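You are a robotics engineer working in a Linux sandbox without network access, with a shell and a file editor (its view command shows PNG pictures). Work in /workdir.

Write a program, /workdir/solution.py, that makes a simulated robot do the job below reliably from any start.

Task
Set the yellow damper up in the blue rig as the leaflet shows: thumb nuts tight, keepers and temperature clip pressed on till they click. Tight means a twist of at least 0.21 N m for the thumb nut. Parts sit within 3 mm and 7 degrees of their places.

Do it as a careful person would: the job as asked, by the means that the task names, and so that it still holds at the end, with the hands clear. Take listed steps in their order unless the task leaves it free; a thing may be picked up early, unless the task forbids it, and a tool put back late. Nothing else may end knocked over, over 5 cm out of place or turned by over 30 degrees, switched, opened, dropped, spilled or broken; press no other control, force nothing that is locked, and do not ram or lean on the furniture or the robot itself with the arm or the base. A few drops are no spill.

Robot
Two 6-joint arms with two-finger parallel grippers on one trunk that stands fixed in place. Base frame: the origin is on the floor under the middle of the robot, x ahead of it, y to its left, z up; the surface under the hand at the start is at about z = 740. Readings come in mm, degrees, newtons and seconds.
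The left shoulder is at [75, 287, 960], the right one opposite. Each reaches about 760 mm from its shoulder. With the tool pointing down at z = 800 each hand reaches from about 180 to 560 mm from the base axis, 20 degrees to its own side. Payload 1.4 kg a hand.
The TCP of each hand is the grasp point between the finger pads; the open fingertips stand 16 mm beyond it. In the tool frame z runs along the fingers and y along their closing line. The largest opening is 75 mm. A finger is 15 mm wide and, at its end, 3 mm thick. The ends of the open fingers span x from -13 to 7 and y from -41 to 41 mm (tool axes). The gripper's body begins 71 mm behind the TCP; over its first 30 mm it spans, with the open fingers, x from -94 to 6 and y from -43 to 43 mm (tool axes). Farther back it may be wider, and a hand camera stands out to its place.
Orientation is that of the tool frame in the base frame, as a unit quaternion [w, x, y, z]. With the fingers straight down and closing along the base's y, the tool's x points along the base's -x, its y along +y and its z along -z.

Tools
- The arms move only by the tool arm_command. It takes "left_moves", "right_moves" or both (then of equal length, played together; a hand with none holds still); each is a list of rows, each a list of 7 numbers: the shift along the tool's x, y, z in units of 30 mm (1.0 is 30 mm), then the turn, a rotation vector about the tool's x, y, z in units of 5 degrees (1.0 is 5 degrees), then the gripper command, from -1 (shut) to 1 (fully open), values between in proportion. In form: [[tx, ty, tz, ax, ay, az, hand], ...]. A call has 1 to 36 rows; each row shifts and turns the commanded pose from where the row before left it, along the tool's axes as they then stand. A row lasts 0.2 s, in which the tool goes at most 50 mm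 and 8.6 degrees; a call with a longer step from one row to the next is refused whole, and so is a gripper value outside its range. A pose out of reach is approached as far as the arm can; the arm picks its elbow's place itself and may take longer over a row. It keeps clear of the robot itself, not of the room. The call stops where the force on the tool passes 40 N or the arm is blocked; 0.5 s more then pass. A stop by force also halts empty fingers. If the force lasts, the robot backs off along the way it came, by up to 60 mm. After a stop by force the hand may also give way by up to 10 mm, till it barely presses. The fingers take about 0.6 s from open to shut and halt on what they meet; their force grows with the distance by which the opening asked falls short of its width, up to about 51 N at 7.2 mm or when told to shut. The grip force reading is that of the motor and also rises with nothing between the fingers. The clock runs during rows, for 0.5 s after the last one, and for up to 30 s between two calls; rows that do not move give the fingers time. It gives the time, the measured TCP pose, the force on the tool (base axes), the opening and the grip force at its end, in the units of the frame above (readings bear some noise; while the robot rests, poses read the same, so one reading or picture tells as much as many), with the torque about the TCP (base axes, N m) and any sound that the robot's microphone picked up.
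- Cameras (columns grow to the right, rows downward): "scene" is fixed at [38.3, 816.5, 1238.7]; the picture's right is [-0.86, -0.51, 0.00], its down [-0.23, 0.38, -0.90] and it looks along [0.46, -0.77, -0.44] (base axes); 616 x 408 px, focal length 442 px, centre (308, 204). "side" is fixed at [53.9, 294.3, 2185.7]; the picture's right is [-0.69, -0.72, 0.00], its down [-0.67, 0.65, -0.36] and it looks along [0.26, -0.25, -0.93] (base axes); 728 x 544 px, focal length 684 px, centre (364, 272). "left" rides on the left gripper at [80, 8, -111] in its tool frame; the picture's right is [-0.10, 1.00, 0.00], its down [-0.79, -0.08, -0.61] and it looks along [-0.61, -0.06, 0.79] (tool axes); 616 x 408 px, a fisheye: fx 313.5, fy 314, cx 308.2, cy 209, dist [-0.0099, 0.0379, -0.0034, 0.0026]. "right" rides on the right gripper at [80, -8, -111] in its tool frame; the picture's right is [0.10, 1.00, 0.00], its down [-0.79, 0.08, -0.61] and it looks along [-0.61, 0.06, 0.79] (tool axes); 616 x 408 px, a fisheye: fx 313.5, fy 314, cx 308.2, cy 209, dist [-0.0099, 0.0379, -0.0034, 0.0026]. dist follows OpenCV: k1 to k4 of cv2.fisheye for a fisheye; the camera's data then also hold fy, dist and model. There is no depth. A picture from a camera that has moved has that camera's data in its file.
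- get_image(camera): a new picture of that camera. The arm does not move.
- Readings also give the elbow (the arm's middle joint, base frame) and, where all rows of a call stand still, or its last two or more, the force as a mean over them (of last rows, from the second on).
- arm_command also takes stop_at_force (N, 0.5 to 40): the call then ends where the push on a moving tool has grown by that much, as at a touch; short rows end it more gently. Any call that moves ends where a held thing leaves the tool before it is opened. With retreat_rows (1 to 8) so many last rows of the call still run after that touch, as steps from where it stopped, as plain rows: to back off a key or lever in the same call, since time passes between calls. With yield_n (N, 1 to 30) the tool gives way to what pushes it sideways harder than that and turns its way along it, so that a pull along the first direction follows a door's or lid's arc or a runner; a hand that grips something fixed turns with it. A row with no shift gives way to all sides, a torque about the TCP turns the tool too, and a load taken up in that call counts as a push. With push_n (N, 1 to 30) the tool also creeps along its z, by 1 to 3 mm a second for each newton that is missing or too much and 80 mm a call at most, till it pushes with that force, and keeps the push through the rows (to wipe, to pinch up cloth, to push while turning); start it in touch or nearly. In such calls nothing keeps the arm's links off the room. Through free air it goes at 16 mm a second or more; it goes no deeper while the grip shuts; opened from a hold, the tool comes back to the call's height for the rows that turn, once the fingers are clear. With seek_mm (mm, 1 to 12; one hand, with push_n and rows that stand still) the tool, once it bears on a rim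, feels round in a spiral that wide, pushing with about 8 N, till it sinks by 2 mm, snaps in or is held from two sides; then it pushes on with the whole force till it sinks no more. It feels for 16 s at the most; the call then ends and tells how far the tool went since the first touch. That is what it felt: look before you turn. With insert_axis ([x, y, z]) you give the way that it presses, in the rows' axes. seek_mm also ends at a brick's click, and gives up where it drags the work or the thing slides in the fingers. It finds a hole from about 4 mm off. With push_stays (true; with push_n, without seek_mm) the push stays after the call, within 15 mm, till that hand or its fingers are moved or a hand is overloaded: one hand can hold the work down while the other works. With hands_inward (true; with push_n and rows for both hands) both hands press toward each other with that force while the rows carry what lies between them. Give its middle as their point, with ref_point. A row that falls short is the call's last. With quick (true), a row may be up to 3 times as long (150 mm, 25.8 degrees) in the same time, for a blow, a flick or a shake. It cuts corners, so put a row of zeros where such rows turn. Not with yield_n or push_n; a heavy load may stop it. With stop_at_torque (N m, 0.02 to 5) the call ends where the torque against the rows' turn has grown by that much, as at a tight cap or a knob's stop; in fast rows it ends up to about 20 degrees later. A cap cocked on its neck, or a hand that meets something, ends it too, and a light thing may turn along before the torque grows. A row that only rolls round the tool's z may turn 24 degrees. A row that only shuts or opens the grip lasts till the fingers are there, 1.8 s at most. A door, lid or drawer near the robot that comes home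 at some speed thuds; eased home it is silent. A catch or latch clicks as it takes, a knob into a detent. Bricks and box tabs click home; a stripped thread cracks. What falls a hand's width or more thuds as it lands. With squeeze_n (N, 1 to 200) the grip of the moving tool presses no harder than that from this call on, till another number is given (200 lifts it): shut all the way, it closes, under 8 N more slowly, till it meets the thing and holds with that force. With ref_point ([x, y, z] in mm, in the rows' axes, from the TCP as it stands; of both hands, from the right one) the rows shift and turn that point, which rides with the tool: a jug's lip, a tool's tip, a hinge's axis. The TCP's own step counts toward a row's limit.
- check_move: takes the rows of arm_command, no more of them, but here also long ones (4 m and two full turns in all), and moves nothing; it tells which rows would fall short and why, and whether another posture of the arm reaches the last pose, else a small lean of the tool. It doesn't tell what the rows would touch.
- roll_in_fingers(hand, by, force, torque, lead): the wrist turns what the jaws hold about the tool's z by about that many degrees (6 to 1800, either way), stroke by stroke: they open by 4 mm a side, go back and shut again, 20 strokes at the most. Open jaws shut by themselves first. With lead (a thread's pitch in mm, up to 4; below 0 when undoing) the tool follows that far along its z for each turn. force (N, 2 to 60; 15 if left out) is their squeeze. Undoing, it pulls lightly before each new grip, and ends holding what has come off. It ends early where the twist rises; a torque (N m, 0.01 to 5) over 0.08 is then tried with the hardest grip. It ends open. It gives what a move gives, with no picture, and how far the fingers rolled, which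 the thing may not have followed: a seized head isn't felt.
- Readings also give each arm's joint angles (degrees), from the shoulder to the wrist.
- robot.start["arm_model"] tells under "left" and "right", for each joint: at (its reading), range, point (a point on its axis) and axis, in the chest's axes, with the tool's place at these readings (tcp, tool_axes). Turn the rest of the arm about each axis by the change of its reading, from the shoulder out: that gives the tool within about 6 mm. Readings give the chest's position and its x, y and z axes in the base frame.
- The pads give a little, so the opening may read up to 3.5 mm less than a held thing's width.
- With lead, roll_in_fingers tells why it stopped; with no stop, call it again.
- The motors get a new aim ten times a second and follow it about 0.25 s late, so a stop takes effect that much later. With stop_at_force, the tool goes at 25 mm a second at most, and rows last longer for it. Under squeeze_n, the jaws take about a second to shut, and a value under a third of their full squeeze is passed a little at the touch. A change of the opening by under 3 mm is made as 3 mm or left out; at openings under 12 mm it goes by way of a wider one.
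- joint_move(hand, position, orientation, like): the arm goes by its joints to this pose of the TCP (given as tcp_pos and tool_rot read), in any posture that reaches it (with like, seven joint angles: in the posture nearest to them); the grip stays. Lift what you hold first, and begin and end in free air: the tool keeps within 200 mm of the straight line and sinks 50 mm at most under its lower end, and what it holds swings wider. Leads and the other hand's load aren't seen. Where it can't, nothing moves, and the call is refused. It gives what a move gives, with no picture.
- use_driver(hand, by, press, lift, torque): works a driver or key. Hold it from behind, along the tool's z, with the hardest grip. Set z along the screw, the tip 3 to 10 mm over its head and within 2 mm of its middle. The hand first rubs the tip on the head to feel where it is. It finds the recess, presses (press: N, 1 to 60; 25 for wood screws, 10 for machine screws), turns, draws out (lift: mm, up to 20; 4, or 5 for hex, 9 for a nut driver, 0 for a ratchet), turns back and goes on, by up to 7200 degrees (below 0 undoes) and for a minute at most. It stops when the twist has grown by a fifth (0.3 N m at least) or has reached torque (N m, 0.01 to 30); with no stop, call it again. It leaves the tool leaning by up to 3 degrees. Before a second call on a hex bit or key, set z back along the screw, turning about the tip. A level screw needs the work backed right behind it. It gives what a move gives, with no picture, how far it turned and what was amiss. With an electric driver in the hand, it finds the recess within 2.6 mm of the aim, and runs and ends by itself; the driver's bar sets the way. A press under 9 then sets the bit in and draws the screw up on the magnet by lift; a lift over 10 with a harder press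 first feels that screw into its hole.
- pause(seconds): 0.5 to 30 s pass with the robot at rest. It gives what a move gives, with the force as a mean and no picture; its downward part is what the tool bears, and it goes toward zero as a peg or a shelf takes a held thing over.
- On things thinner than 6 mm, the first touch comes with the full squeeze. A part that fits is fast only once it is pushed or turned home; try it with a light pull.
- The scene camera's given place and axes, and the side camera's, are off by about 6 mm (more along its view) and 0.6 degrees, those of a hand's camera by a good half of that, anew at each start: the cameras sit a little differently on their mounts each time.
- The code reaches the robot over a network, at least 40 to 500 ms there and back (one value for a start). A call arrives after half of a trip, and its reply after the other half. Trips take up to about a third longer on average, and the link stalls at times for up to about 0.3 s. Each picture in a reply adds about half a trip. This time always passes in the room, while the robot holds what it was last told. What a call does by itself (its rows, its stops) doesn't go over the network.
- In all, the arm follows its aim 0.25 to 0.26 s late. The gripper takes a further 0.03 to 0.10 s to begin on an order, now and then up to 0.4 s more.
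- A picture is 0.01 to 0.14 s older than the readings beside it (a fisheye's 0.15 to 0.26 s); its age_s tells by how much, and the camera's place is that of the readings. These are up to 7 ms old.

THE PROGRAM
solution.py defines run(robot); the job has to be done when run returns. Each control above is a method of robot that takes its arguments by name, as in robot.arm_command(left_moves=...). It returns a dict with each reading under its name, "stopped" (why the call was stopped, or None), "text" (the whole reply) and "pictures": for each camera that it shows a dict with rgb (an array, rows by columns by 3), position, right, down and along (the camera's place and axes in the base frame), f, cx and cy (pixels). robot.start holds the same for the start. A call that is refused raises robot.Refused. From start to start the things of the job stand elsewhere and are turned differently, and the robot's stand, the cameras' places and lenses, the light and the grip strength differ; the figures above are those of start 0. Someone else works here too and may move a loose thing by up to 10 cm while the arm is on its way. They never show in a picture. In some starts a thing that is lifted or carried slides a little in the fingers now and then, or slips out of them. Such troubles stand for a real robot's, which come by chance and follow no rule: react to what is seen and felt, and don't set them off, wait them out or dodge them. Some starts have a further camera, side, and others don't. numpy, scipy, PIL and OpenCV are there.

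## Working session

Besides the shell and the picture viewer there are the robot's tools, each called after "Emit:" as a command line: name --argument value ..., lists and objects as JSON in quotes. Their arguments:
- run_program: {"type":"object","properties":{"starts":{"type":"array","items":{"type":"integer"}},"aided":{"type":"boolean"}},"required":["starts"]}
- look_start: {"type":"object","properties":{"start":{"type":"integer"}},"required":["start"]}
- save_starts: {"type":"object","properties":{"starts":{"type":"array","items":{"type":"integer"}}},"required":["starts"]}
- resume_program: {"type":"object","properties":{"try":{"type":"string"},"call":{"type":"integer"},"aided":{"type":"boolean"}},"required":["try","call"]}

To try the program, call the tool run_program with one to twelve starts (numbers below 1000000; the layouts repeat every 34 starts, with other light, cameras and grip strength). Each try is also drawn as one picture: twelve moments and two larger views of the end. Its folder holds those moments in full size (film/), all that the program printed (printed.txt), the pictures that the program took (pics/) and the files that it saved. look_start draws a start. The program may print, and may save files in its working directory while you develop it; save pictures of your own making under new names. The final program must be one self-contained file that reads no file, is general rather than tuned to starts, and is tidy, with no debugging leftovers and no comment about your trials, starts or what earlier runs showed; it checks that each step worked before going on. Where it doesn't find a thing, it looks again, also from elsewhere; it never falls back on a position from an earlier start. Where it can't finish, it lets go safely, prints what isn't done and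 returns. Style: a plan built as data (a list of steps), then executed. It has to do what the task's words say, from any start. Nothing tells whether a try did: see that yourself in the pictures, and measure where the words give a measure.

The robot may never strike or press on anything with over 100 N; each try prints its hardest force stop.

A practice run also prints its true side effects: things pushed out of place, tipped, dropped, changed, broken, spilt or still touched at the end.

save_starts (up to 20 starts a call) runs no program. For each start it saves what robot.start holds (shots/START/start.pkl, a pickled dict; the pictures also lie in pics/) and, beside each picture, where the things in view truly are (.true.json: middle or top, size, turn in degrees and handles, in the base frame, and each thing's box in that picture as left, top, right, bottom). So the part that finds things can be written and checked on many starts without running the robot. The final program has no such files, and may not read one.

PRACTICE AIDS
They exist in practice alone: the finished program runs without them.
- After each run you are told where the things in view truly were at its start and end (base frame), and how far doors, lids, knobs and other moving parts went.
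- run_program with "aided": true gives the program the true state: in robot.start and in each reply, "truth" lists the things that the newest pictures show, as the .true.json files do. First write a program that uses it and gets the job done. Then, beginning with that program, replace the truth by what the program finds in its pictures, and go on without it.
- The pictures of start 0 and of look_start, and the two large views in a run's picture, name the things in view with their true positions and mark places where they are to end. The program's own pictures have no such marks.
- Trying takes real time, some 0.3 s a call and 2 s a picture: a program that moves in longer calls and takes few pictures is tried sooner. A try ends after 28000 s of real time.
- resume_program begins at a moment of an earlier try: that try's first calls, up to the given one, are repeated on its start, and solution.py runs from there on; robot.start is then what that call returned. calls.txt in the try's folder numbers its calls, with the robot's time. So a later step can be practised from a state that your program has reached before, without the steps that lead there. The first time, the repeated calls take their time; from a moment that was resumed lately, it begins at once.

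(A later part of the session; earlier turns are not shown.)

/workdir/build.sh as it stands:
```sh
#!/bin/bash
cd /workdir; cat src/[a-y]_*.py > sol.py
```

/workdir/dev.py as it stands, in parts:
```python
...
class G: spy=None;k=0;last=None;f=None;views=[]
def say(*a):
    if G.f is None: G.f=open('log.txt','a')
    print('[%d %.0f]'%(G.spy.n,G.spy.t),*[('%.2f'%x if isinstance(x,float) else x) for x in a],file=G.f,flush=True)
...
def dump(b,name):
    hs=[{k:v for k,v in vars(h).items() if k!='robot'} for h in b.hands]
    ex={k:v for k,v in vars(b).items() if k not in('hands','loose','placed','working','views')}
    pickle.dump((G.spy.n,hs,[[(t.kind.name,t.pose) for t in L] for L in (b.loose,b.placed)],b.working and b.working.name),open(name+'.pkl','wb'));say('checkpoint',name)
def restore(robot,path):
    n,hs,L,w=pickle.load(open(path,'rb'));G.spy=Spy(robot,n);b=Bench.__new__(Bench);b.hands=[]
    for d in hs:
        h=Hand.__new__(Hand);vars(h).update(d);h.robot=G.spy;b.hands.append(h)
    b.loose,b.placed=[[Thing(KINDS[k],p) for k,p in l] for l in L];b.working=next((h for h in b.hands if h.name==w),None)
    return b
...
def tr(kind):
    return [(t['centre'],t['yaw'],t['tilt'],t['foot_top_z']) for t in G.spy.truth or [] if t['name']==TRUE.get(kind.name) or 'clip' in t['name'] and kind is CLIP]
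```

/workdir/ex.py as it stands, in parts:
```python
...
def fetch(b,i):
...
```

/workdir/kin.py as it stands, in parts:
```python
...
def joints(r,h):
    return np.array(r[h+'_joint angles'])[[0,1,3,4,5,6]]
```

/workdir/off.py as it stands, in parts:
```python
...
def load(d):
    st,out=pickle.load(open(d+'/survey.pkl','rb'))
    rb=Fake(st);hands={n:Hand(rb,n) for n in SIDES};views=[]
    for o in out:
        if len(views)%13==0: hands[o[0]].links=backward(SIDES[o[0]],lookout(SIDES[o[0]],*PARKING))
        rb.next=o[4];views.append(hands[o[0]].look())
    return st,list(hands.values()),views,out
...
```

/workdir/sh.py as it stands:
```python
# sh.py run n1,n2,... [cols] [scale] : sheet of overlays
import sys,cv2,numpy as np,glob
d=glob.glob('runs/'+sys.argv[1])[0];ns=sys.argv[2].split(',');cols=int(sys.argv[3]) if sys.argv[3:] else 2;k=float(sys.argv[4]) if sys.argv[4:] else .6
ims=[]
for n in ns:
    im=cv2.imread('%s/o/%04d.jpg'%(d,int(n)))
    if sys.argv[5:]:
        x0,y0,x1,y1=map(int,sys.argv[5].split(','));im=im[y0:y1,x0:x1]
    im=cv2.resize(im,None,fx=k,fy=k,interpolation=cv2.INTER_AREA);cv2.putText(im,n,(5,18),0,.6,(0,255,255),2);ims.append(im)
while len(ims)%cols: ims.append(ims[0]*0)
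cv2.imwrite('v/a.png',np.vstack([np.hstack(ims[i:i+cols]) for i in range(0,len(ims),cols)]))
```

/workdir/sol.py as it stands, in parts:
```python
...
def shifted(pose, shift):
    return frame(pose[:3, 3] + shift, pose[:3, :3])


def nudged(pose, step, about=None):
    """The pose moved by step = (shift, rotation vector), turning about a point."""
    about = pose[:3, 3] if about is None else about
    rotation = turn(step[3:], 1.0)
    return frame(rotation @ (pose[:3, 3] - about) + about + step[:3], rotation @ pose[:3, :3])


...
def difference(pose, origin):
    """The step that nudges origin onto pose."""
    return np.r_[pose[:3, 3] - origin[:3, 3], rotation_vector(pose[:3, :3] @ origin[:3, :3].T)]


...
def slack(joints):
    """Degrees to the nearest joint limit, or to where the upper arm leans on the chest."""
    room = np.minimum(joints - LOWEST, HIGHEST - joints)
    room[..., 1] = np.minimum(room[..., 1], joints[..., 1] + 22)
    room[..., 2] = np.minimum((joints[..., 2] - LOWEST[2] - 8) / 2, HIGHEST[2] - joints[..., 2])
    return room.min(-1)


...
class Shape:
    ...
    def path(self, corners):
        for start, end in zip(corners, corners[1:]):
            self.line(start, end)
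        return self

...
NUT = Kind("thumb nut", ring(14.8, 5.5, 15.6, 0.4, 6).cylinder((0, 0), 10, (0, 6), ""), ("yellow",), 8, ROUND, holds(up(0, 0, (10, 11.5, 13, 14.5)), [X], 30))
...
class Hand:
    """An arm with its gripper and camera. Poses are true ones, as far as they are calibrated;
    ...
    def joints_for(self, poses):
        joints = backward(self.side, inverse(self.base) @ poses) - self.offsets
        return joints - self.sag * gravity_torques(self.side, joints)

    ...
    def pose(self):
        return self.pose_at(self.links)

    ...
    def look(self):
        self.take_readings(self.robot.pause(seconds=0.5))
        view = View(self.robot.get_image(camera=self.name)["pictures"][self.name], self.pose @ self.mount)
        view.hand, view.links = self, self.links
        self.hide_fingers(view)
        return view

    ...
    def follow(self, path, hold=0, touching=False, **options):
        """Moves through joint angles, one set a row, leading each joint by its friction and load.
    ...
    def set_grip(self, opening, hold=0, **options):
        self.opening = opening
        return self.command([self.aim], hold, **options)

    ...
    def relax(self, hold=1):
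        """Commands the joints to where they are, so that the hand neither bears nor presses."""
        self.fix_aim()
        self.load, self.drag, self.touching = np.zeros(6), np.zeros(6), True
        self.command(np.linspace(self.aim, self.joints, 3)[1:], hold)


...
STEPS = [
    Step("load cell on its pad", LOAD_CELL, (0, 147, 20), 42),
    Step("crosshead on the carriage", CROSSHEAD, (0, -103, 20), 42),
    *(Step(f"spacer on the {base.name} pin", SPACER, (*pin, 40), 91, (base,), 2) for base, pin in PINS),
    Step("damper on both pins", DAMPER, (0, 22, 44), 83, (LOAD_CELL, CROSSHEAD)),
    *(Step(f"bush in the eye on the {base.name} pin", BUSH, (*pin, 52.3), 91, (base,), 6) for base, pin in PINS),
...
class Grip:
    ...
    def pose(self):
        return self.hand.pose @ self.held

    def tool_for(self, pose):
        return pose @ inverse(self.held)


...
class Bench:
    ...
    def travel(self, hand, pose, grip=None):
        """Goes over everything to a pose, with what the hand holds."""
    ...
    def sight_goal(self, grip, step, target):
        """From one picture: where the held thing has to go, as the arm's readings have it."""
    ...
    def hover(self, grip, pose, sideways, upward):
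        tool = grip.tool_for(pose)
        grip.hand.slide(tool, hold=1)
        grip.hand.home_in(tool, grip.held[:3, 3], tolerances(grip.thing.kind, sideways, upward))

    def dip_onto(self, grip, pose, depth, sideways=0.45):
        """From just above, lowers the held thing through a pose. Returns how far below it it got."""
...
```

```bash
cd /workdir && ls runs/021_start0/film runs/021_start0/o | tr '\n' ' '; tail -32 runs/021_start0/log.txt | cut -c1-260; python - <<'E'
import json
d=json.load(open('/workdir/shots/0/pics/000_scene.true.json')) if __import__('os').path.exists('/workdir/shots/0/pics/000_scene.true.json') else None
import glob
print(glob.glob('/workdir/shots/0/**',recursive=True))
print(json.dumps(d)[:3500])
E
```

```text
runs/021_start0/film: 00_0s.png 01_28s.png 02_65s.png 03_92s.png 04_116s.png 05_171s.png 06_213s.png 07_300s.png 08_370s.png 09_464s.png 10_636s.png 11_683s.png  runs/021_start0/o: 0087.jpg 0104.jpg 0109.jpg 0121.jpg 0125.jpg 0132.jpg 0136.jpg 0153.jpg 0167.jpg 0171.jpg 0178.jpg 0181.jpg 0190.jpg 0194.jpg 0203.jpg 0207.jpg 0225.jpg 0238.jpg 0250.jpg 0261.jpg 0265.jpg 0273.jpg 0276.jpg 0288.jpg 0306.jpg 0309.jpg 0320.jpg 0323.jpg 0330.jpg 0339.jpg 0343.jpg 0350.jpg 0355.jpg 0367.jpg 0371.jpg 0378.jpg 0382.jpg 0393.jpg 0397.jpg 0408.jpg 0411.jpg 0421.jpg [362 587] down [-0.22 -0.57  3.52  0.06  0.32 -0.24] [-0.3  0.6  3. ]
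[367 593] rig step [ 0.55  0.37 -0.42 -0.09 -0.04  0.03] sup 0.66 n 643
[367 593] after step [-0.32 -0.8   0.52  0.02  0.02 -0.  ] sup 0.58 n 108 [([513.0, 125.0, 806.0], 0.0, 0, [793.0, 820.0]), ([515.0, -125.0, 806.0], -25.0, 0, [793.0, 820.0])]
[367 593] checkpoint c7
[367 593] == washer on the load cell pin left 5.94 32 True pitch 0.00 at [0. 0. 6.]
[371 605] pick look step [ 0.69 -0.2   0.06  0.    0.    0.  ] sup 0.41 n 141
[374 610] shut 30.80 32 [-0.37 -0.19  0.    0.22  0.09 -0.3 ]
[378 620] held step [-0.5  -0.22  0.01  1.26 -0.75  0.01] sup 0.74 n 111
[378 620] rig step [ 0.05  0.06  0.25 -0.05  0.    0.02] sup 0.82 n 491
[378 620] base step [-0.28 -0.23  0.    0.   -0.   -0.02] sup 0.81 n 267
[382 623] held step [-0.49 -0.21  0.09  1.14 -0.71 -0.01] sup 0.76 n 111
[382 623] rig step [ 0.33  0.27  0.59 -0.14 -0.05  0.09] sup 0.81 n 474
[382 623] base step [ 0.02  0.06  0.    0.   -0.    0.03] sup 0.76 n 268
[387 630] dip [ 0.03 -0.28  0.  ] [3.31 0.04 0.36 0.11] -> [ -0.02  -0.27 -11.22] [-2.8  1.1  1.4]
[388 632] down [-0.07 -0.32  0.58  0.18  0.18  0.06] [ 5.4 -1.2  1.6]
[393 637] rig step [ 0.15  0.16  0.36 -0.16 -0.02  0.05] sup 0.82 n 536
[393 637] after step [-0.09 -0.48  0.05  0.1  -0.09  0.  ] sup 0.76 n 103 [([514.0, 125.0, 821.0], -180.0, 0, [820.0, 823.0]), ([446.0, 285.0, 760.0], -57.0, 0, [759.0, 762.0])]
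[393 637] checkpoint c8
[393 637] == washer on the crosshead pin left 18.01 32 True pitch 45.00 at [0. 0. 3.]
[397 648] pick look step [-0.1  -0.61 -0.77 -0.    0.   -0.  ] sup 0.65 n 137
[404 658] shut 30.00 32 [-0.78  0.77 -0.37  0.37  0.26 -0.09]
[408 667] held step [ 0.02 -0.06  0.69 -0.05  0.01  0.  ] sup 0.67 n 99
[408 667] rig step [ 0.46 -0.2  -0.32  0.03 -0.05 -0.04] sup 0.81 n 323
[408 667] base step [-0.08  0.58 -0.   -0.    0.    0.12] sup 0.76 n 240
[411 670] held step [ 0.02 -0.04  0.7  -0.07 -0.02 -0.  ] sup 0.66 n 99
[411 670] rig step [ 0.75 -0.25 -0.18  0.02 -0.04 -0.02] sup 0.80 n 327
[411 670] base step [-0.02  0.14  0.   -0.    0.    0.  ] sup 0.73 n 244
[415 675] dip [ 0.36 -0.21  0.  ] [ 2.3   0.04  0.08 -0.  ] -> [-0.91  0.28 -6.34] [-1.1  2.4  0.3]
[416 677] down [ 0.17 -0.44  0.35 -0.   -0.18 -0.2 ] [ 1.9 -1.   3.9]
[421 682] rig step [ 0.57 -0.57 -0.15 -0.07 -0.1  -0.05] sup 0.81 n 333
[421 682] after step [ 1.2  -1.17  0.42  0.12  0.17  0.01] sup 0.61 n 95 [([514.0, 125.0, 821.0], 179.0, 0, [820.0, 823.0]), ([515.0, -125.0, 821.0], -150.0, 0, [820.0, 823.0])]
[421 682] checkpoint c9
['/workdir/shots/0/', '/workdir/shots/0/start.pkl', '/workdir/shots/0/pics', '/workdir/shots/0/pics/000_scene.png', '/workdir/shots/0/pics/000_left.json', '/workdir/shots/0/pics/000_left.png', '/workdir/shots/0/pics/000_side.true.json', '/workdir/shots/0/pics/000_scene.json', '/workdir/shots/0/pics/000_scene.true.json', '/workdir/shots/0/pics/000_right.true.json', '/workdir/shots/0/pics/000_right.png', '/workdir/shots/0/pics/000_left.true.json', '/workdir/shots/0/pics/000_side.json', '/workdir/shots/0/pics/000_right.json', '/workdir/shots/0/pics/000_side.png']
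{"time_s": 0.0, "things": [{"name": "load cell", "centre": [594.0, 312.0, 775.0], "size": [98.0, 36.0, 71.0], "yaw": -65.0, "tilt": 0, "foot_top_z": [740.0, 811.0], "box": [177, 229, 213, 286]}, {"name": "crosshead block", "centre": [373.0, -368.0, 775.0], "size": [59.0, 56.0, 71.0], "yaw": 142.0, "tilt": 0, "foot_top_z": [740.0, 811.0], "box": [404, 149, 433, 179]}, {"name": "test damper", "centre": [298.0, -68.0, 758.0], "size": [284.0, 36.0, 36.0], "yaw": -89.0, "tilt": 0, "foot_top_z": [740.0, 776.0], "box": [383, 190, 433, 250]}, {"name": "eye spacer", "centre": [378.0, 448.0, 746.0], "size": [30.0, 30.0, 12.0], "yaw": 140.0, "tilt": 0, "foot_top_z": [740.0, 752.0], "box": [231, 345, 252, 365]}, {"name": "eye bush", "centre": [646.0, 138.0, 753.0], "size": [29.0, 29.0, 27.0], "yaw": 30.0, "tilt": 0, "foot_top_z": [740.0, 767.0], "box": [225, 212, 238, 227]}, {"name": "eye washer", "centre": [413.0, 335.0, 760.0], "size": [32.0, 32.0, 3.0], "yaw": -57.0, "tilt": 0, "foot_top_z": [759.0, 762.0], "box": [257, 291, 276, 304]}, {"name": "load weight", "centre": [560.0, -331.0, 747.0], "size": [50.0, 50.0, 14.0], "yaw": 106.0, "tilt": 0, "foot_top_z": [740.0, 754.0]}, {"name": "eye spacer", "centre": [398.0, -213.0, 746.0], "size": [30.0, 30.0, 12.0], "yaw": -94.0, "tilt": 0, "foot_top_z": [740.0, 752.0], "box": [385, 185, 397, 194]}, {"name": "eye bush", "centre": [413.0, -89.0, 753.0], "size": [29.0, 29.0, 27.0], "yaw": -24.0, "tilt": 0, "foot_top_z": [740.0, 767.0], "box": [361, 197, 373, 211]}, {"name": "eye washer", "centre": [446.0, 285.0, 760.0], "size": [32.0, 32.0, 3.0], "yaw": -57.0, "tilt": 0, "foot_top_z": [759.0, 762.0], "box": [258, 271, 276, 282]}, {"name": "load weight", "centre": [468.0, -519.0, 747.0], "size": [50.0, 50.0, 14.0], "yaw": 161.0, "tilt": 0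, "foot_top_z": [740.0, 754.0], "box": [396, 147, 412, 156]}, {"name": "stroke sensor", "centre": [350.0, -67.0, 748.0], "size": [216.0, 16.0, 16.0], "yaw": -88.0, "tilt": 0, "foot_top_z": [740.0, 756.0], "box": [368, 197, 404, 238]}, {"name": "load saddle", "centre": [723.0, -280.0, 762.0], "size": [26.0, 92.0, 45.0], "yaw": 171.0, "tilt": 0, "foot_top_z": [740.0, 785.0], "box": [286, 148, 312, 168]}, {"name": "thumb nut", "centre": [474.0, 434.0, 748.0], "size": [30.0, 30.0, 16.0], "yaw": 126.0, "tilt": 0, "foot_top_z": [740.0, 756.0], "box": [189, 316, 209, 334]}, {"name": "sensor keeper", "centre": [339.0, 119.0, 747.0], "size": [16.0, 16.0, 15.0], "yaw": -66.0, "tilt": 0, "foot_top_z": [740.0, 755.0], "box": [355, 250, 363, 260]}, {"name": "thumb nut", "centre": [629.0, -270.0, 748.0], "size": [30.0, 30.0, 16.0], "yaw": 53.0, "tilt": 0, "foot_top_z": [740.0, 756.0], "box": [319, 162, 329, 170]}]}
```

View /workdir/runs/021_start0/film.png

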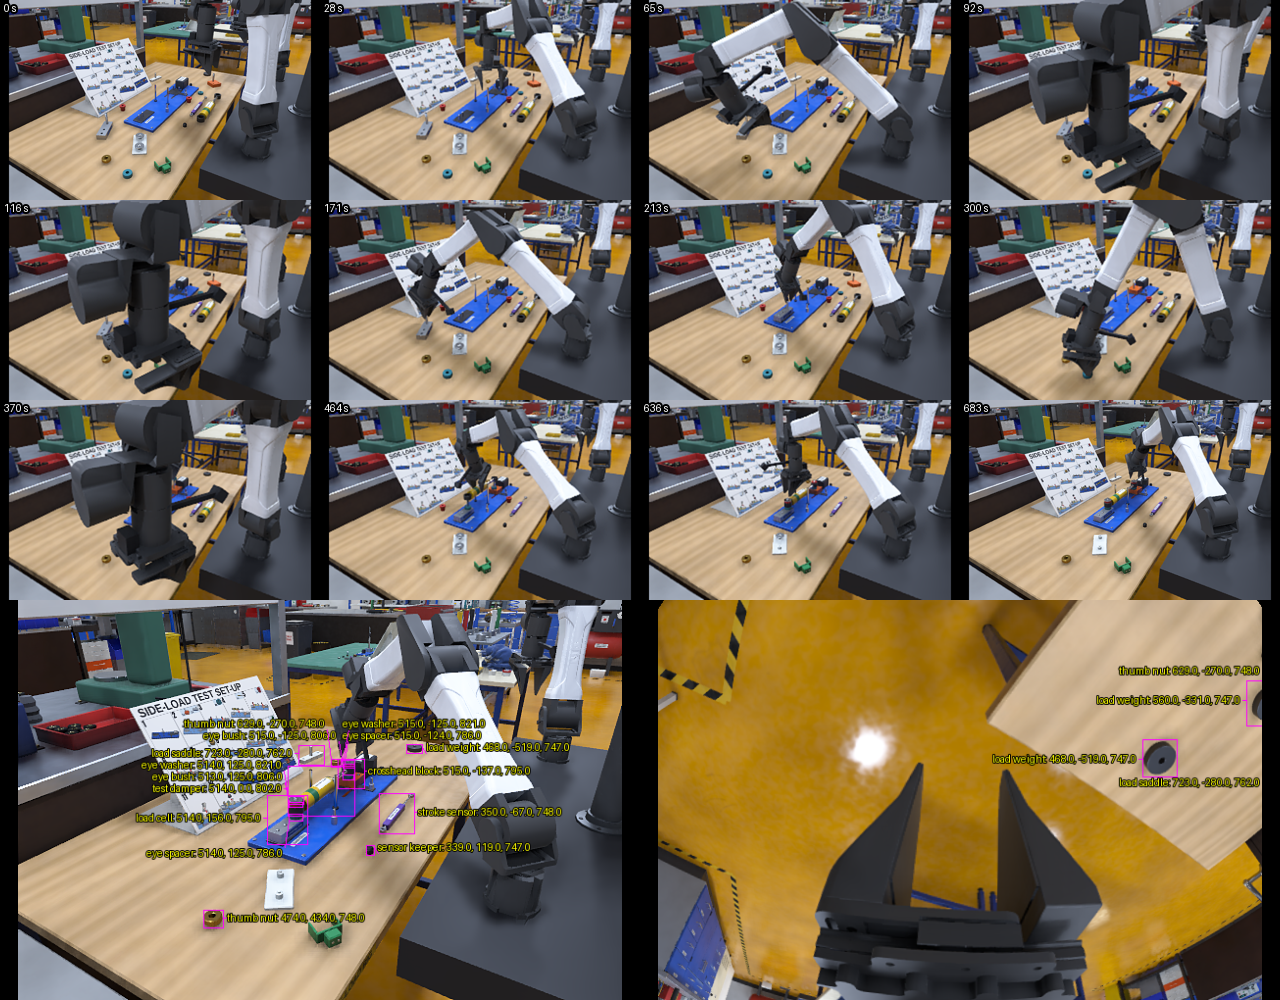

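```bash
cd /workdir && cat >> dev.py <<'E'
_cmd=Hand.command
def _command(h,aims,hold=0,**o):
    a0,q0=h.aim.copy(),h.joints.copy();r=_cmd(h,aims,hold,**o)
    with open('moves.pkl','ab') as f: pickle.dump(dict(n=G.spy.n,hand=h.name,a0=a0,q0=q0,aims=np.array(aims),hold=hold,q1=h.joints.copy(),F=h.force,T=h.torque,w=h.width,touch=h.touching,stop=r,load=h.load.copy()),f)
    return r
Hand.command=_command
def peek(h,kind):
    v=h.look();cv2.imwrite('o/%04d.jpg'%G.spy.n,cv2.resize(v.rgb[...,::-1].copy(),None,fx=2,fy=2,interpolation=cv2.INTER_CUBIC));return tr(kind)
E
cat > solution.py <<'E'
import sys; sys.path.insert(0,'/workdir')
from ex import *
def run(robot):
    b=restore(robot,'/workdir/runs/021_start0/c9.pkl')
    i=9;st=STEPS[i];g,T=fetch(b,i);h=g.hand
    say(peek(h,NUT))
    target=T.target;lift=st.entry-st.seat[2]
    b.travel(h,g.tool_for(shifted(target,(lift+12)*Z)),g)
    b.hover(g,shifted(b.sight_goal(g,st,target),(lift+6)*Z),1.5,3)
    goal=b.sight_goal(g,st,target);say(tr(NUT),g.pose[:3,3],goal[:3,3])
    say('sunk',b.dip_onto(g,shifted(goal,lift*Z),8))
    b.sight_goal(g,st,target);say(tr(NUT),g.pose[:3,3],h.reply['text'])
    pickle.dump((g.held,g.width,goal,T.target),open('g.pkl','wb'));dump(b,'n0')
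E
./build.sh
```

```text
(no output)
```

Emit:
resume_program --try "021_start0" --call 421 --aided true

```text
start 0: the program ran to its end; ended at 724 s after 29 calls; force stops 0; side effects: w rig nut0 is still touched; picture: runs/022_start0/film.png
truly, at the start (base frame, mm): load cell middle [594.0, 312.0, 775.0], turned -65.0 degrees; crosshead block middle [373.0, -368.0, 775.0], turned 142.0 degrees; test damper middle [298.0, -68.0, 758.0], turned -89.0 degrees; eye spacer middle [378.0, 448.0, 746.0], turned 140.0 degrees; eye bush middle [646.0, 138.0, 753.0], turned 30.0 degrees; eye washer middle [413.0, 335.0, 760.0], turned -57.0 degrees; load weight middle [560.0, -331.0, 747.0], turned 106.0 degrees; eye spacer middle [398.0, -213.0, 746.0], turned -94.0 degrees; eye bush middle [413.0, -89.0, 753.0], turned -24.0 degrees; eye washer middle [446.0, 285.0, 760.0], turned -57.0 degrees; load weight middle [468.0, -519.0, 747.0], turned 161.0 degrees; stroke sensor middle [350.0, -67.0, 748.0], turned -88.0 degrees; load saddle middle [723.0, -280.0, 762.0], turned 171.0 degrees; thumb nut middle [474.0, 434.0, 748.0], turned 126.0 degrees; sensor keeper middle [339.0, 119.0, 747.0], turned -66.0 degrees; thumb nut middle [629.0, -270.0, 748.0], turned 53.0 degrees
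truly, at the end (base frame, mm): load cell middle [514.0, 156.0, 796.0], turned -92.0 degrees; crosshead block middle [515.0, -137.0, 795.0], turned -90.0 degrees; test damper middle [514.0, 0.0, 802.0], turned -90.0 degrees; eye spacer middle [513.0, 125.0, 786.0], turned 81.0 degrees; eye bush middle [513.0, 125.0, 806.0], turned 0.0 degrees; eye washer middle [513.0, 125.0, 821.0], turned 179.0 degrees; load weight middle [560.0, -331.0, 747.0], turned 106.0 degrees; eye spacer middle [515.0, -124.0, 786.0], turned -93.0 degrees; eye bush middle [515.0, -125.0, 806.0], turned -25.0 degrees; eye washer middle [515.0, -125.0, 821.0], turned -150.0 degrees; load weight middle [468.0, -519.0, 747.0], turned 161.0 degrees; stroke sensor middle [350.0, -67.0, 748.0], turned -88.0 degrees; load saddle middle [723.0, -280.0, 762.0], turned 171.0 degrees; thumb nut middle [514.0, 125.0, 838.0], turned 95.0 degrees; sensor keeper middle [339.0, 119.0, 747.0], turned -66.0 degrees; thumb nut middle [629.0, -270.0, 748.0], turned 53.0 degrees
```

```bash
cd /workdir && cat runs/022_start0/log.txt | cut -c1-330; ls runs/022_start0/o; python sh.py 022_start0 $(ls runs/022_start0/o | sed 's/.jpg//' | tr '\n' ',' | sed 's/,$//') 3 0.45
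```

```text
[421 683] == thumb nut tight on the load cell pin left 3.04 30 True pitch 22.50 at [ 0.   0.  11.5]
[424 690] pick look step [ 0.39 -0.14  0.32  0.   -0.   -0.  ] sup 0.51 n 157
[428 697] shut 29.00 30 [ 0.27  0.8   0.24  0.19 -0.64  0.24]
[431 700] [([473.0, 434.0, 776.0], 126.0, 1, [768.0, 784.0]), ([629.0, -270.0, 748.0], 53.0, 0, [740.0, 756.0])]
[434 705] held step [-0.19 -0.13 -0.19 -0.29 -0.92  0.01] sup 0.62 n 100
[434 705] rig step [ 0.56  0.28  0.21 -0.05 -0.15  0.01] sup 0.69 n 767
[434 705] base step [-0.07 -0.1   0.    0.   -0.   -0.01] sup 0.72 n 291
[437 708] held step [-0.2  -0.12 -0.17 -0.29 -0.98 -0.  ] sup 0.59 n 100
[437 708] rig step [ 0.79  0.24 -0.07  0.   -0.14  0.06] sup 0.68 n 733
[437 708] base step [-0.   -0.    0.    0.   -0.    0.03] sup 0.75 n 275
[437 708] [([513.0, 124.0, 846.0], 96.0, 0, [838.0, 854.0]), ([629.0, -270.0, 748.0], 53.0, 0, [740.0, 756.0])] [ -0.71 146.66  98.01] [ -0.11 147.77  82.49]
[448 722] dip [-1.57  0.14  0.  ] [ 3.57  0.02  0.66 -0.02] -> [-0.48 -0.03 -1.9 ] [-5.2  1.1  2.4]
[448 722] sunk 1.90
[450 724] held step [-0.3  -0.06 -0.1  -0.46 -1.72  0.  ] sup 0.50 n 100
[450 724] rig step [ 0.57  0.33 -0.39 -0.04  0.01  0.01] sup 0.71 n 640
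[450 724] base step [-0.42  0.11  0.    0.   -0.   -0.61] sup 0.75 n 268
[450 724] [([514.0, 125.0, 838.0], 95.0, 0, [830.0, 846.0]), ([629.0, -270.0, 748.0], 53.0, 0, [740.0, 756.0])] [ -0.55 147.77  89.36] time_s: 723.5
left_tcp_pos: [511.6, 128.7, 848.0]
left_tool_rot: [0.169, 0.133, 0.976, -0.037]
left_ft_force: [-5.4, 1.5, 2.1]
left_mean force: [-5.55, 0.9, 2.94]
left_wrist_torque: [0.07, -0.14, 0.02]
left_grip_width: 29.0
left_finger_force: 51.2
left_joint angles: [20.4, 42.6, 0.0, 76.2, 41.2, 90.1, 4.8]
left_elbow: [245.9, 231.0, 1154.1]
right_tcp_pos: [174.3, -552.7, 963.3]
right_tool_rot: [-0.002, 0.537, 0.843, 0.005]
right_ft_force: [1.1, 0.1, 0.3]
right_mean force: [0.19, -0.53, -0.14]
right_wrist_torque: [-0.02, 0.04, -0.01]
right_grip_width: 38.2
right_finger_force: 0.0
right_joint angles: [-65.7, 11.4, 0.0, 96.0, 73.2, 89.7, -0.7]
right_elbow: [89.9, -366.0, 1219.0]
chest position: [0.0, -0.0, 959.9]
chest axes: [[1.0, 0.0, 0.0001], [0.0, 1.0, 0.0], [-0.0001, 0.0, 1.0]]
[450 724] checkpoint n0
0424.jpg
0431.jpg
0434.jpg
0437.jpg
0450.jpg
```

View /workdir/v/a.png

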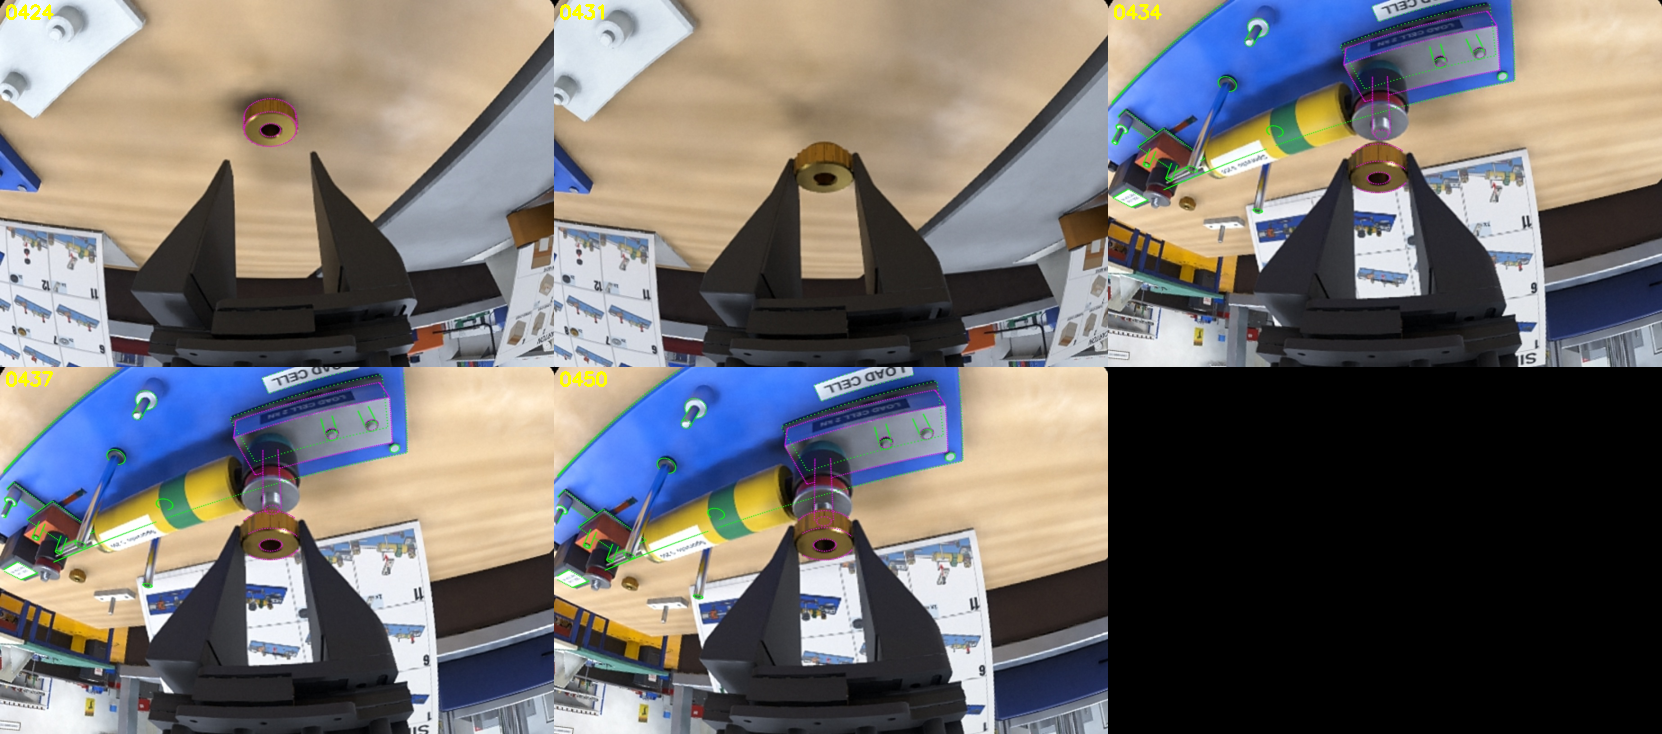

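```bash
cd /workdir && cat > solution.py <<'E'
import sys; sys.path.insert(0,'/workdir')
from ex import *
def arc(h,tool,c,a0,a1,dz=0,stride=7.5,**o):
    n=int(abs(a1-a0)/stride)+1
    path=h.joints_for(np.array([nudged(tool,np.r_[0,0,dz*k/n,0,0,a0+(a1-a0)*k/n],c) for k in range(1,n+1)]))
    say('slack',slack(path).min())
    return h.follow(path,**o)
def run(robot):
    b=restore(robot,'/workdir/runs/022_start0/n0.pkl');h=b.hands[0]
    held,w,goal,target=pickle.load(open('/workdir/runs/022_start0/g.pkl','rb'))
    tool=h.pose;c=(tool@held)[:3,3];a=0
    for k in range(12):
        r=arc(h,tool,c,a,-45,dz=-1,hold=1,touching=True,stop_at_torque=0.2)
        say(k,r,'T',h.torque,'F',h.force,difference(h.pose@held,nudged(tool,np.r_[0,0,0,0,0,-45],c)@held),(h.pose@held)[:3,3]);z=(h.pose@held)[2,3]
        say(peek(h,NUT)[0])
        if r: break
        tool=shifted(tool,(z-(tool@held)[2,3])*Z)
        h.relax();h.set_grip(w+9,1)
        arc(h,tool,c,-45,45,hold=2);a=45
        say('back',difference(h.pose@held,nudged(tool,np.r_[0,0,0,0,0,45],c)@held))
        h.set_grip(0,1);say('w',h.width)
    pickle.dump((held,w,tool,c,a),open('g.pkl','wb'));dump(b,'n1')
E
```

```text
(no output)
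```

Emit:
resume_program --try "022_start0" --call 450 --aided true

```text
start 0: the program ran to its end; ended at 882 s after 84 calls; force stops 0; side effects: w rig nut0 is still touched; picture: runs/023_start0/film.png
truly, at the start (base frame, mm): load cell middle [594.0, 312.0, 775.0], turned -65.0 degrees; crosshead block middle [373.0, -368.0, 775.0], turned 142.0 degrees; test damper middle [298.0, -68.0, 758.0], turned -89.0 degrees; eye spacer middle [378.0, 448.0, 746.0], turned 140.0 degrees; eye bush middle [646.0, 138.0, 753.0], turned 30.0 degrees; eye washer middle [413.0, 335.0, 760.0], turned -57.0 degrees; load weight middle [560.0, -331.0, 747.0], turned 106.0 degrees; eye spacer middle [398.0, -213.0, 746.0], turned -94.0 degrees; eye bush middle [413.0, -89.0, 753.0], turned -24.0 degrees; eye washer middle [446.0, 285.0, 760.0], turned -57.0 degrees; load weight middle [468.0, -519.0, 747.0], turned 161.0 degrees; stroke sensor middle [350.0, -67.0, 748.0], turned -88.0 degrees; load saddle middle [723.0, -280.0, 762.0], turned 171.0 degrees; thumb nut middle [474.0, 434.0, 748.0], turned 126.0 degrees; sensor keeper middle [339.0, 119.0, 747.0], turned -66.0 degrees; thumb nut middle [629.0, -270.0, 748.0], turned 53.0 degrees
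truly, at the end (base frame, mm): load cell middle [514.0, 156.0, 796.0], turned -91.0 degrees; crosshead block middle [515.0, -137.0, 795.0], turned -90.0 degrees; test damper middle [514.0, 0.0, 802.0], turned -89.0 degrees; eye spacer middle [513.0, 125.0, 786.0], turned 81.0 degrees; eye bush middle [513.0, 125.0, 806.0], turned 0.0 degrees; eye washer middle [513.0, 125.0, 821.0], turned 179.0 degrees; load weight middle [560.0, -331.0, 747.0], turned 106.0 degrees; eye spacer middle [515.0, -124.0, 786.0], turned -93.0 degrees; eye bush middle [515.0, -125.0, 806.0], turned -25.0 degrees; eye washer middle [514.0, -125.0, 821.0], turned -150.0 degrees; load weight middle [468.0, -519.0, 747.0], turned 161.0 degrees; stroke sensor middle [350.0, -67.0, 748.0], turned -88.0 degrees; load saddle middle [723.0, -280.0, 762.0], turned 171.0 degrees; thumb nut middle [514.0, 125.0, 834.0], turned 135.0 degrees; sensor keeper middle [339.0, 119.0, 747.0], turned -66.0 degrees; thumb nut middle [629.0, -270.0, 748.0], turned 53.0 degrees
```

```bash
cd /workdir && cat runs/023_start0/log.txt | cut -c1-330; grep -v '[}] $' runs/023_start0/calls.log | cut -c1-400
```

```text
[450 724] slack 24.85
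[451 726] 0 None T [0.06 0.23 0.08] F [-3.7  0.7 -0.3] [ 0.21 -0.49  0.56 -0.02 -0.3   0.78] [ -0.34 147.28  89.92]
[453 727] ([513.0, 125.0, 838.0], 50.0, 0, [830.0, 846.0])
[455 730] slack 23.14
[456 734] back [-1.43  1.94  0.43 -0.06  0.01  0.26]
[457 735] w 29.00
[457 735] slack 24.20
[458 738] 1 None T [-0.01  0.1   0.03] F [-4.3  0.3  0.6] [-0.42 -0.48 -0.91 -0.09  0.37  0.5 ] [ -0.97 147.29  89.01]
[460 740] ([513.0, 125.0, 837.0], -41.0, 0, [829.0, 846.0])
[462 742] slack 23.20
[463 746] back [-1.17  1.86 -0.38  0.03  0.18  0.17]
[464 747] w 28.80
[464 747] slack 24.26
[465 751] 2 None T [0.02 0.29 0.06] F [-3.7  0.4  0.1] [-0.45 -0.51 -1.47 -0.21  0.12  0.59] [ -0.99 147.26  87.54]
[467 752] ([513.0, 125.0, 837.0], -131.0, 0, [829.0, 845.0])
[469 755] slack 23.30
[470 758] back [-0.96  1.73  0.49 -0.06  0.12  0.08]
[471 760] w 28.80
[471 760] slack 24.36
[472 763] 3 None T [-0.07  0.29  0.06] F [-3.6  0.5  0.3] [-0.27 -0.64 -0.71 -0.01  0.26  0.76] [ -0.82 147.13  86.83]
[474 764] ([513.0, 125.0, 837.0], 138.0, 0, [829.0, 845.0])
[476 767] slack 23.35
[477 771] back [-0.04  1.89  1.13  0.11  0.05  0.12]
[478 772] w 28.80
[478 772] slack 24.41
[479 777] 4 None T [0.09 0.1  0.09] F [-3.4 -0.4  0.9] [ 0.09 -1.08 -0.27 -0.06 -0.11 -0.25] [ -0.46 146.7   86.55]
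[481 778] ([513.0, 125.0, 836.0], 47.0, 0, [828.0, 844.0])
[483 781] slack 23.37
[484 785] back [-1.78  1.68  0.78  0.12  0.23 -0.08]
[485 786] w 28.80
[485 786] slack 24.42
[486 791] 5 None T [-0.06  0.11  0.08] F [-5.3  1.5 -0.1] [-0.53 -0.05 -0.4  -0.08  0.11  0.82] [ -1.08 147.72  86.15]
[488 792] ([513.0, 125.0, 836.0], -42.0, 0, [828.0, 844.0])
[490 794] slack 23.40
[491 798] back [-1.09  2.37  0.97  0.05  0.25 -0.06]
[492 799] w 28.80
[492 799] slack 24.45
[493 804] 6 None T [0.02 0.34 0.06] F [-3.9  0.7 -0.1] [-0.17 -0.88 -0.18 -0.14 -0.09  0.74] [ -0.72 146.89  85.97]
[495 805] ([513.0, 125.0, 836.0], -133.0, 1, [827.0, 844.0])
[497 808] slack 23.41
[498 811] back [-0.89  1.75  0.95 -0.01  0.26  0.09]
[499 812] w 28.80
[499 812] slack 24.46
[500 816] 7 None T [0.   0.34 0.05] F [-3.3  0.7  0.6] [-0.4  -0.76 -0.11 -0.09 -0.02  0.65] [ -0.95 147.01  85.86]
[502 818] ([513.0, 125.0, 835.0], 137.0, 0, [827.0, 843.0])
[504 820] slack 23.42
[505 824] back [-0.27  1.2   0.66 -0.14  0.17  0.07]
[506 825] w 28.80
[506 825] slack 24.47
[507 830] 8 None T [-0.08  0.3   0.04] F [-3.8  1.3 -0.2] [-0.04 -1.25 -0.38 -0.34 -0.32  0.13] [ -0.59 146.52  85.48]
[509 832] ([513.0, 125.0, 835.0], 46.0, 0, [827.0, 843.0])
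[511 834] slack 23.44
[512 838] back [-0.57  2.21  0.46  0.17  0.19  0.13]
[513 839] w 28.80
[513 839] slack 24.49
[514 844] 9 None T [-0.02  0.14  0.08] F [-3.2  0.9  0.7] [-0.19 -1.15 -0.62 -0.03 -0.07  0.4 ] [ -0.74 146.62  84.86]
[516 845] ([513.0, 125.0, 834.0], -44.0, 0, [826.0, 843.0])
[518 848] slack 23.49
[519 852] back [-0.69  1.86  1.35  0.    0.26  0.1 ]
[520 853] w 28.80
[520 853] slack 24.53
[521 858] 10 None T [-0.03  0.08  0.07] F [-4.4  0.1  0.3] [ 0.21 -0.96 -0.34 -0.04  0.22  0.15] [ -0.34 146.81  84.52]
[523 859] ([513.0, 125.0, 834.0], -135.0, 0, [826.0, 842.0])
[525 862] slack 23.51
[526 866] back [-0.23  1.97  0.68  0.06  0.4   0.05]
[527 867] w 28.50
[527 867] slack 24.56
[528 873] 11 None T [-0.03  0.08  0.09] F [-4.   1.4 -0.1] [ 0.55 -1.77  0.06 -0.08 -0.26  0.26] [  0.01 146.    84.58]
[530 874] ([513.0, 125.0, 834.0], 135.0, 0, [826.0, 842.0])
[532 876] slack 23.50
[533 880] back [-0.62  2.21  1.44  0.17  0.37  0.04]
[534 882] w 28.80
[534 882] checkpoint n1
```

```bash
cd /workdir && cat > solution.py <<'E'
import sys; sys.path.insert(0,'/workdir')
from ex import *
def arc(h,tool,c,a0,a1,dz=0,stride=7.5,**o):
    n=int(abs(a1-a0)/stride)+1
    path=h.joints_for(np.array([nudged(tool,np.r_[0,0,dz*k/n,0,0,a0+(a1-a0)*k/n],c) for k in range(1,n+1)]))
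    return h.follow(path,**o)
def run(robot):
    b=restore(robot,'/workdir/runs/023_start0/n1.pkl');h=b.hands[0]
    held,w,tool,c,a=pickle.load(open('/workdir/runs/023_start0/g.pkl','rb'))
    for k in range(14):
        r=arc(h,tool,c,a,-45,dz=-.4,hold=1,touching=True,stop_at_torque=0.2)
        say(k,r,'T',h.torque,'F',h.force,difference(h.pose@held,nudged(tool,np.r_[0,0,0,0,0,-45],c)@held),(h.pose@held)[:3,3]);z=(h.pose@held)[2,3]
        if r or k>5: say(peek(h,NUT)[0],h.torque)
        if r: break
        tool=shifted(tool,-.375*Z)
        h.relax();h.set_grip(w+9,1)
        arc(h,tool,c,-45,45,hold=2);a=45
        h.set_grip(0,1)
    pickle.dump((held,w,tool,c,a),open('g.pkl','wb'));dump(b,'n2')
E
```

```text
(no output)
```

Emit:
resume_program --try "023_start0" --call 534 --aided true

```text
start 0: the program ran to its end; ended at 971 s after 40 calls; force stops 0; side effects: w rig nut0 is still touched; picture: runs/024_start0/film.png
truly, at the start (base frame, mm): load cell middle [594.0, 312.0, 775.0], turned -65.0 degrees; crosshead block middle [373.0, -368.0, 775.0], turned 142.0 degrees; test damper middle [298.0, -68.0, 758.0], turned -89.0 degrees; eye spacer middle [378.0, 448.0, 746.0], turned 140.0 degrees; eye bush middle [646.0, 138.0, 753.0], turned 30.0 degrees; eye washer middle [413.0, 335.0, 760.0], turned -57.0 degrees; load weight middle [560.0, -331.0, 747.0], turned 106.0 degrees; eye spacer middle [398.0, -213.0, 746.0], turned -94.0 degrees; eye bush middle [413.0, -89.0, 753.0], turned -24.0 degrees; eye washer middle [446.0, 285.0, 760.0], turned -57.0 degrees; load weight middle [468.0, -519.0, 747.0], turned 161.0 degrees; stroke sensor middle [350.0, -67.0, 748.0], turned -88.0 degrees; load saddle middle [723.0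, -280.0, 762.0], turned 171.0 degrees; thumb nut middle [474.0, 434.0, 748.0], turned 126.0 degrees; sensor keeper middle [339.0, 119.0, 747.0], turned -66.0 degrees; thumb nut middle [629.0, -270.0, 748.0], turned 53.0 degrees
truly, at the end (base frame, mm): load cell middle [514.0, 156.0, 796.0], turned -92.0 degrees; crosshead block middle [515.0, -137.0, 795.0], turned -90.0 degrees; test damper middle [513.0, 0.0, 802.0], turned -89.0 degrees; eye spacer middle [513.0, 125.0, 786.0], turned 80.0 degrees; eye bush middle [513.0, 125.0, 806.0], turned 0.0 degrees; eye washer middle [513.0, 125.0, 821.0], turned 178.0 degrees; load weight middle [560.0, -331.0, 747.0], turned 106.0 degrees; eye spacer middle [515.0, -124.0, 786.0], turned -93.0 degrees; eye bush middle [514.0, -125.0, 807.0], turned -25.0 degrees; eye washer middle [514.0, -125.0, 822.0], turned -150.0 degrees; load weight middle [468.0, -519.0, 747.0], turned 161.0 degrees; stroke sensor middle [350.0, -67.0, 748.0], turned -88.0 degrees; load saddle middle [723.0, -280.0, 762.0], turned 171.0 degrees; thumb nut middle [513.0, 125.0, 831.0], turned 170.0 degrees; sensor keeper middle [339.0, 119.0, 747.0], turned -66.0 degrees; thumb nut middle [629.0, -270.0, 748.0], turned 53.0 degrees
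```

```bash
cd /workdir && cat runs/024_start0/log.txt | cut -c1-330; tail -5 runs/024_start0/calls.log | cut -c1-500
```

```text
[535 887] 0 None T [0.04 0.26 0.08] F [-3.6  0.5  0.2] [-0.03 -0.98  0.41 -0.14 -0.26  0.53] [ -0.58 146.79  84.99]
[540 900] 1 None T [0.06 0.31 0.07] F [-2.1  0.9  1.6] [ 0.26 -1.59 -0.22 -0.17 -0.22  0.67] [ -0.29 146.18  83.98]
[545 912] 2 None T [-0.02  0.09  0.08] F [-4.3  0.2  0. ] [ 0.46 -1.75 -0.55 -0.34 -0.25  0.48] [ -0.09 146.02  83.28]
[550 923] 3 None T [-0.05  0.09  0.08] F [-3.5  1.6  0. ] [ 0.44 -1.19 -0.32 -0.15  0.16  0.44] [ -0.11 146.58  83.13]
[555 935] 4 None T [-0.09  0.08  0.07] F [-4.4  1.7  0.5] [ 0.08 -1.12 -0.43  0.03  0.07  0.62] [ -0.47 146.65  82.65]
[560 946] 5 None T [0.05 0.1  0.1 ] F [-4.   1.8  0.2] [ 0.35 -1.76  0.13 -0.07  0.11  0.36] [ -0.2  146.01  82.84]
[565 958] 6 None T [-0.13  0.04  0.08] F [-4.3  1.2  0.4] [ 0.66 -2.38 -0.49 -0.1   0.08  0.32] [  0.11 145.39  81.84]
[567 959] ([513.0, 125.0, 831.0], -138.0, 0, [823.0, 839.0]) [0.   0.1  0.06]
[572 970] 7 stopped in row 10 (left hand): the torque grew by the amount asked; the commanded pose is now the measured one T [ 0.19  0.09 -0.24] F [ 0.9 -0.7 -0.7] [ 1.25 -1.19 -0.17 -0.1  -0.28 36.94] [  0.71 146.58  81.78]
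[574 971] ([513.0, 125.0, 831.0], 170.0, 0, [823.0, 839.0]) [ 0.29  0.11 -0.19]
[574 971] checkpoint n2
569 arm_command 961.2 left [514.0, 127.5, 842.3] F[-1.8, -0.3, -1.1] T[0.01, 0.01, 0.02] w38.8 {'left_moves': 2} 
570 arm_command 964.9 left [510.4, 126.6, 840.9] F[-4.3, 2.7, -0.4] T[-0.02, -0.02, -0.04] w38.8 {'left_moves': 15} 
571 arm_command 966.1 left [511.8, 125.1, 840.8] F[-5.0, 2.2, 0.7] T[-0.17, -0.06, -0.07] w28.8 {'left_moves': 2} 
572 arm_command 969.9 left [513.4, 127.7, 841.3] F[0.9, -0.7, -0.7] T[0.19, 0.09, -0.24] w28.8 {'left_moves': 15, 'stop_at_torque': 0.2} stopped in row 10 (left hand): the torque grew by the amount asked; the commanded pose is now the measured one
573 pause 971.1 right [174.6, -551.9, 964.6] F[-0.4, -0.4, -0.3] T[0.01, -0.01, 0.02] w38.2 {'seconds': 0.5} 
```

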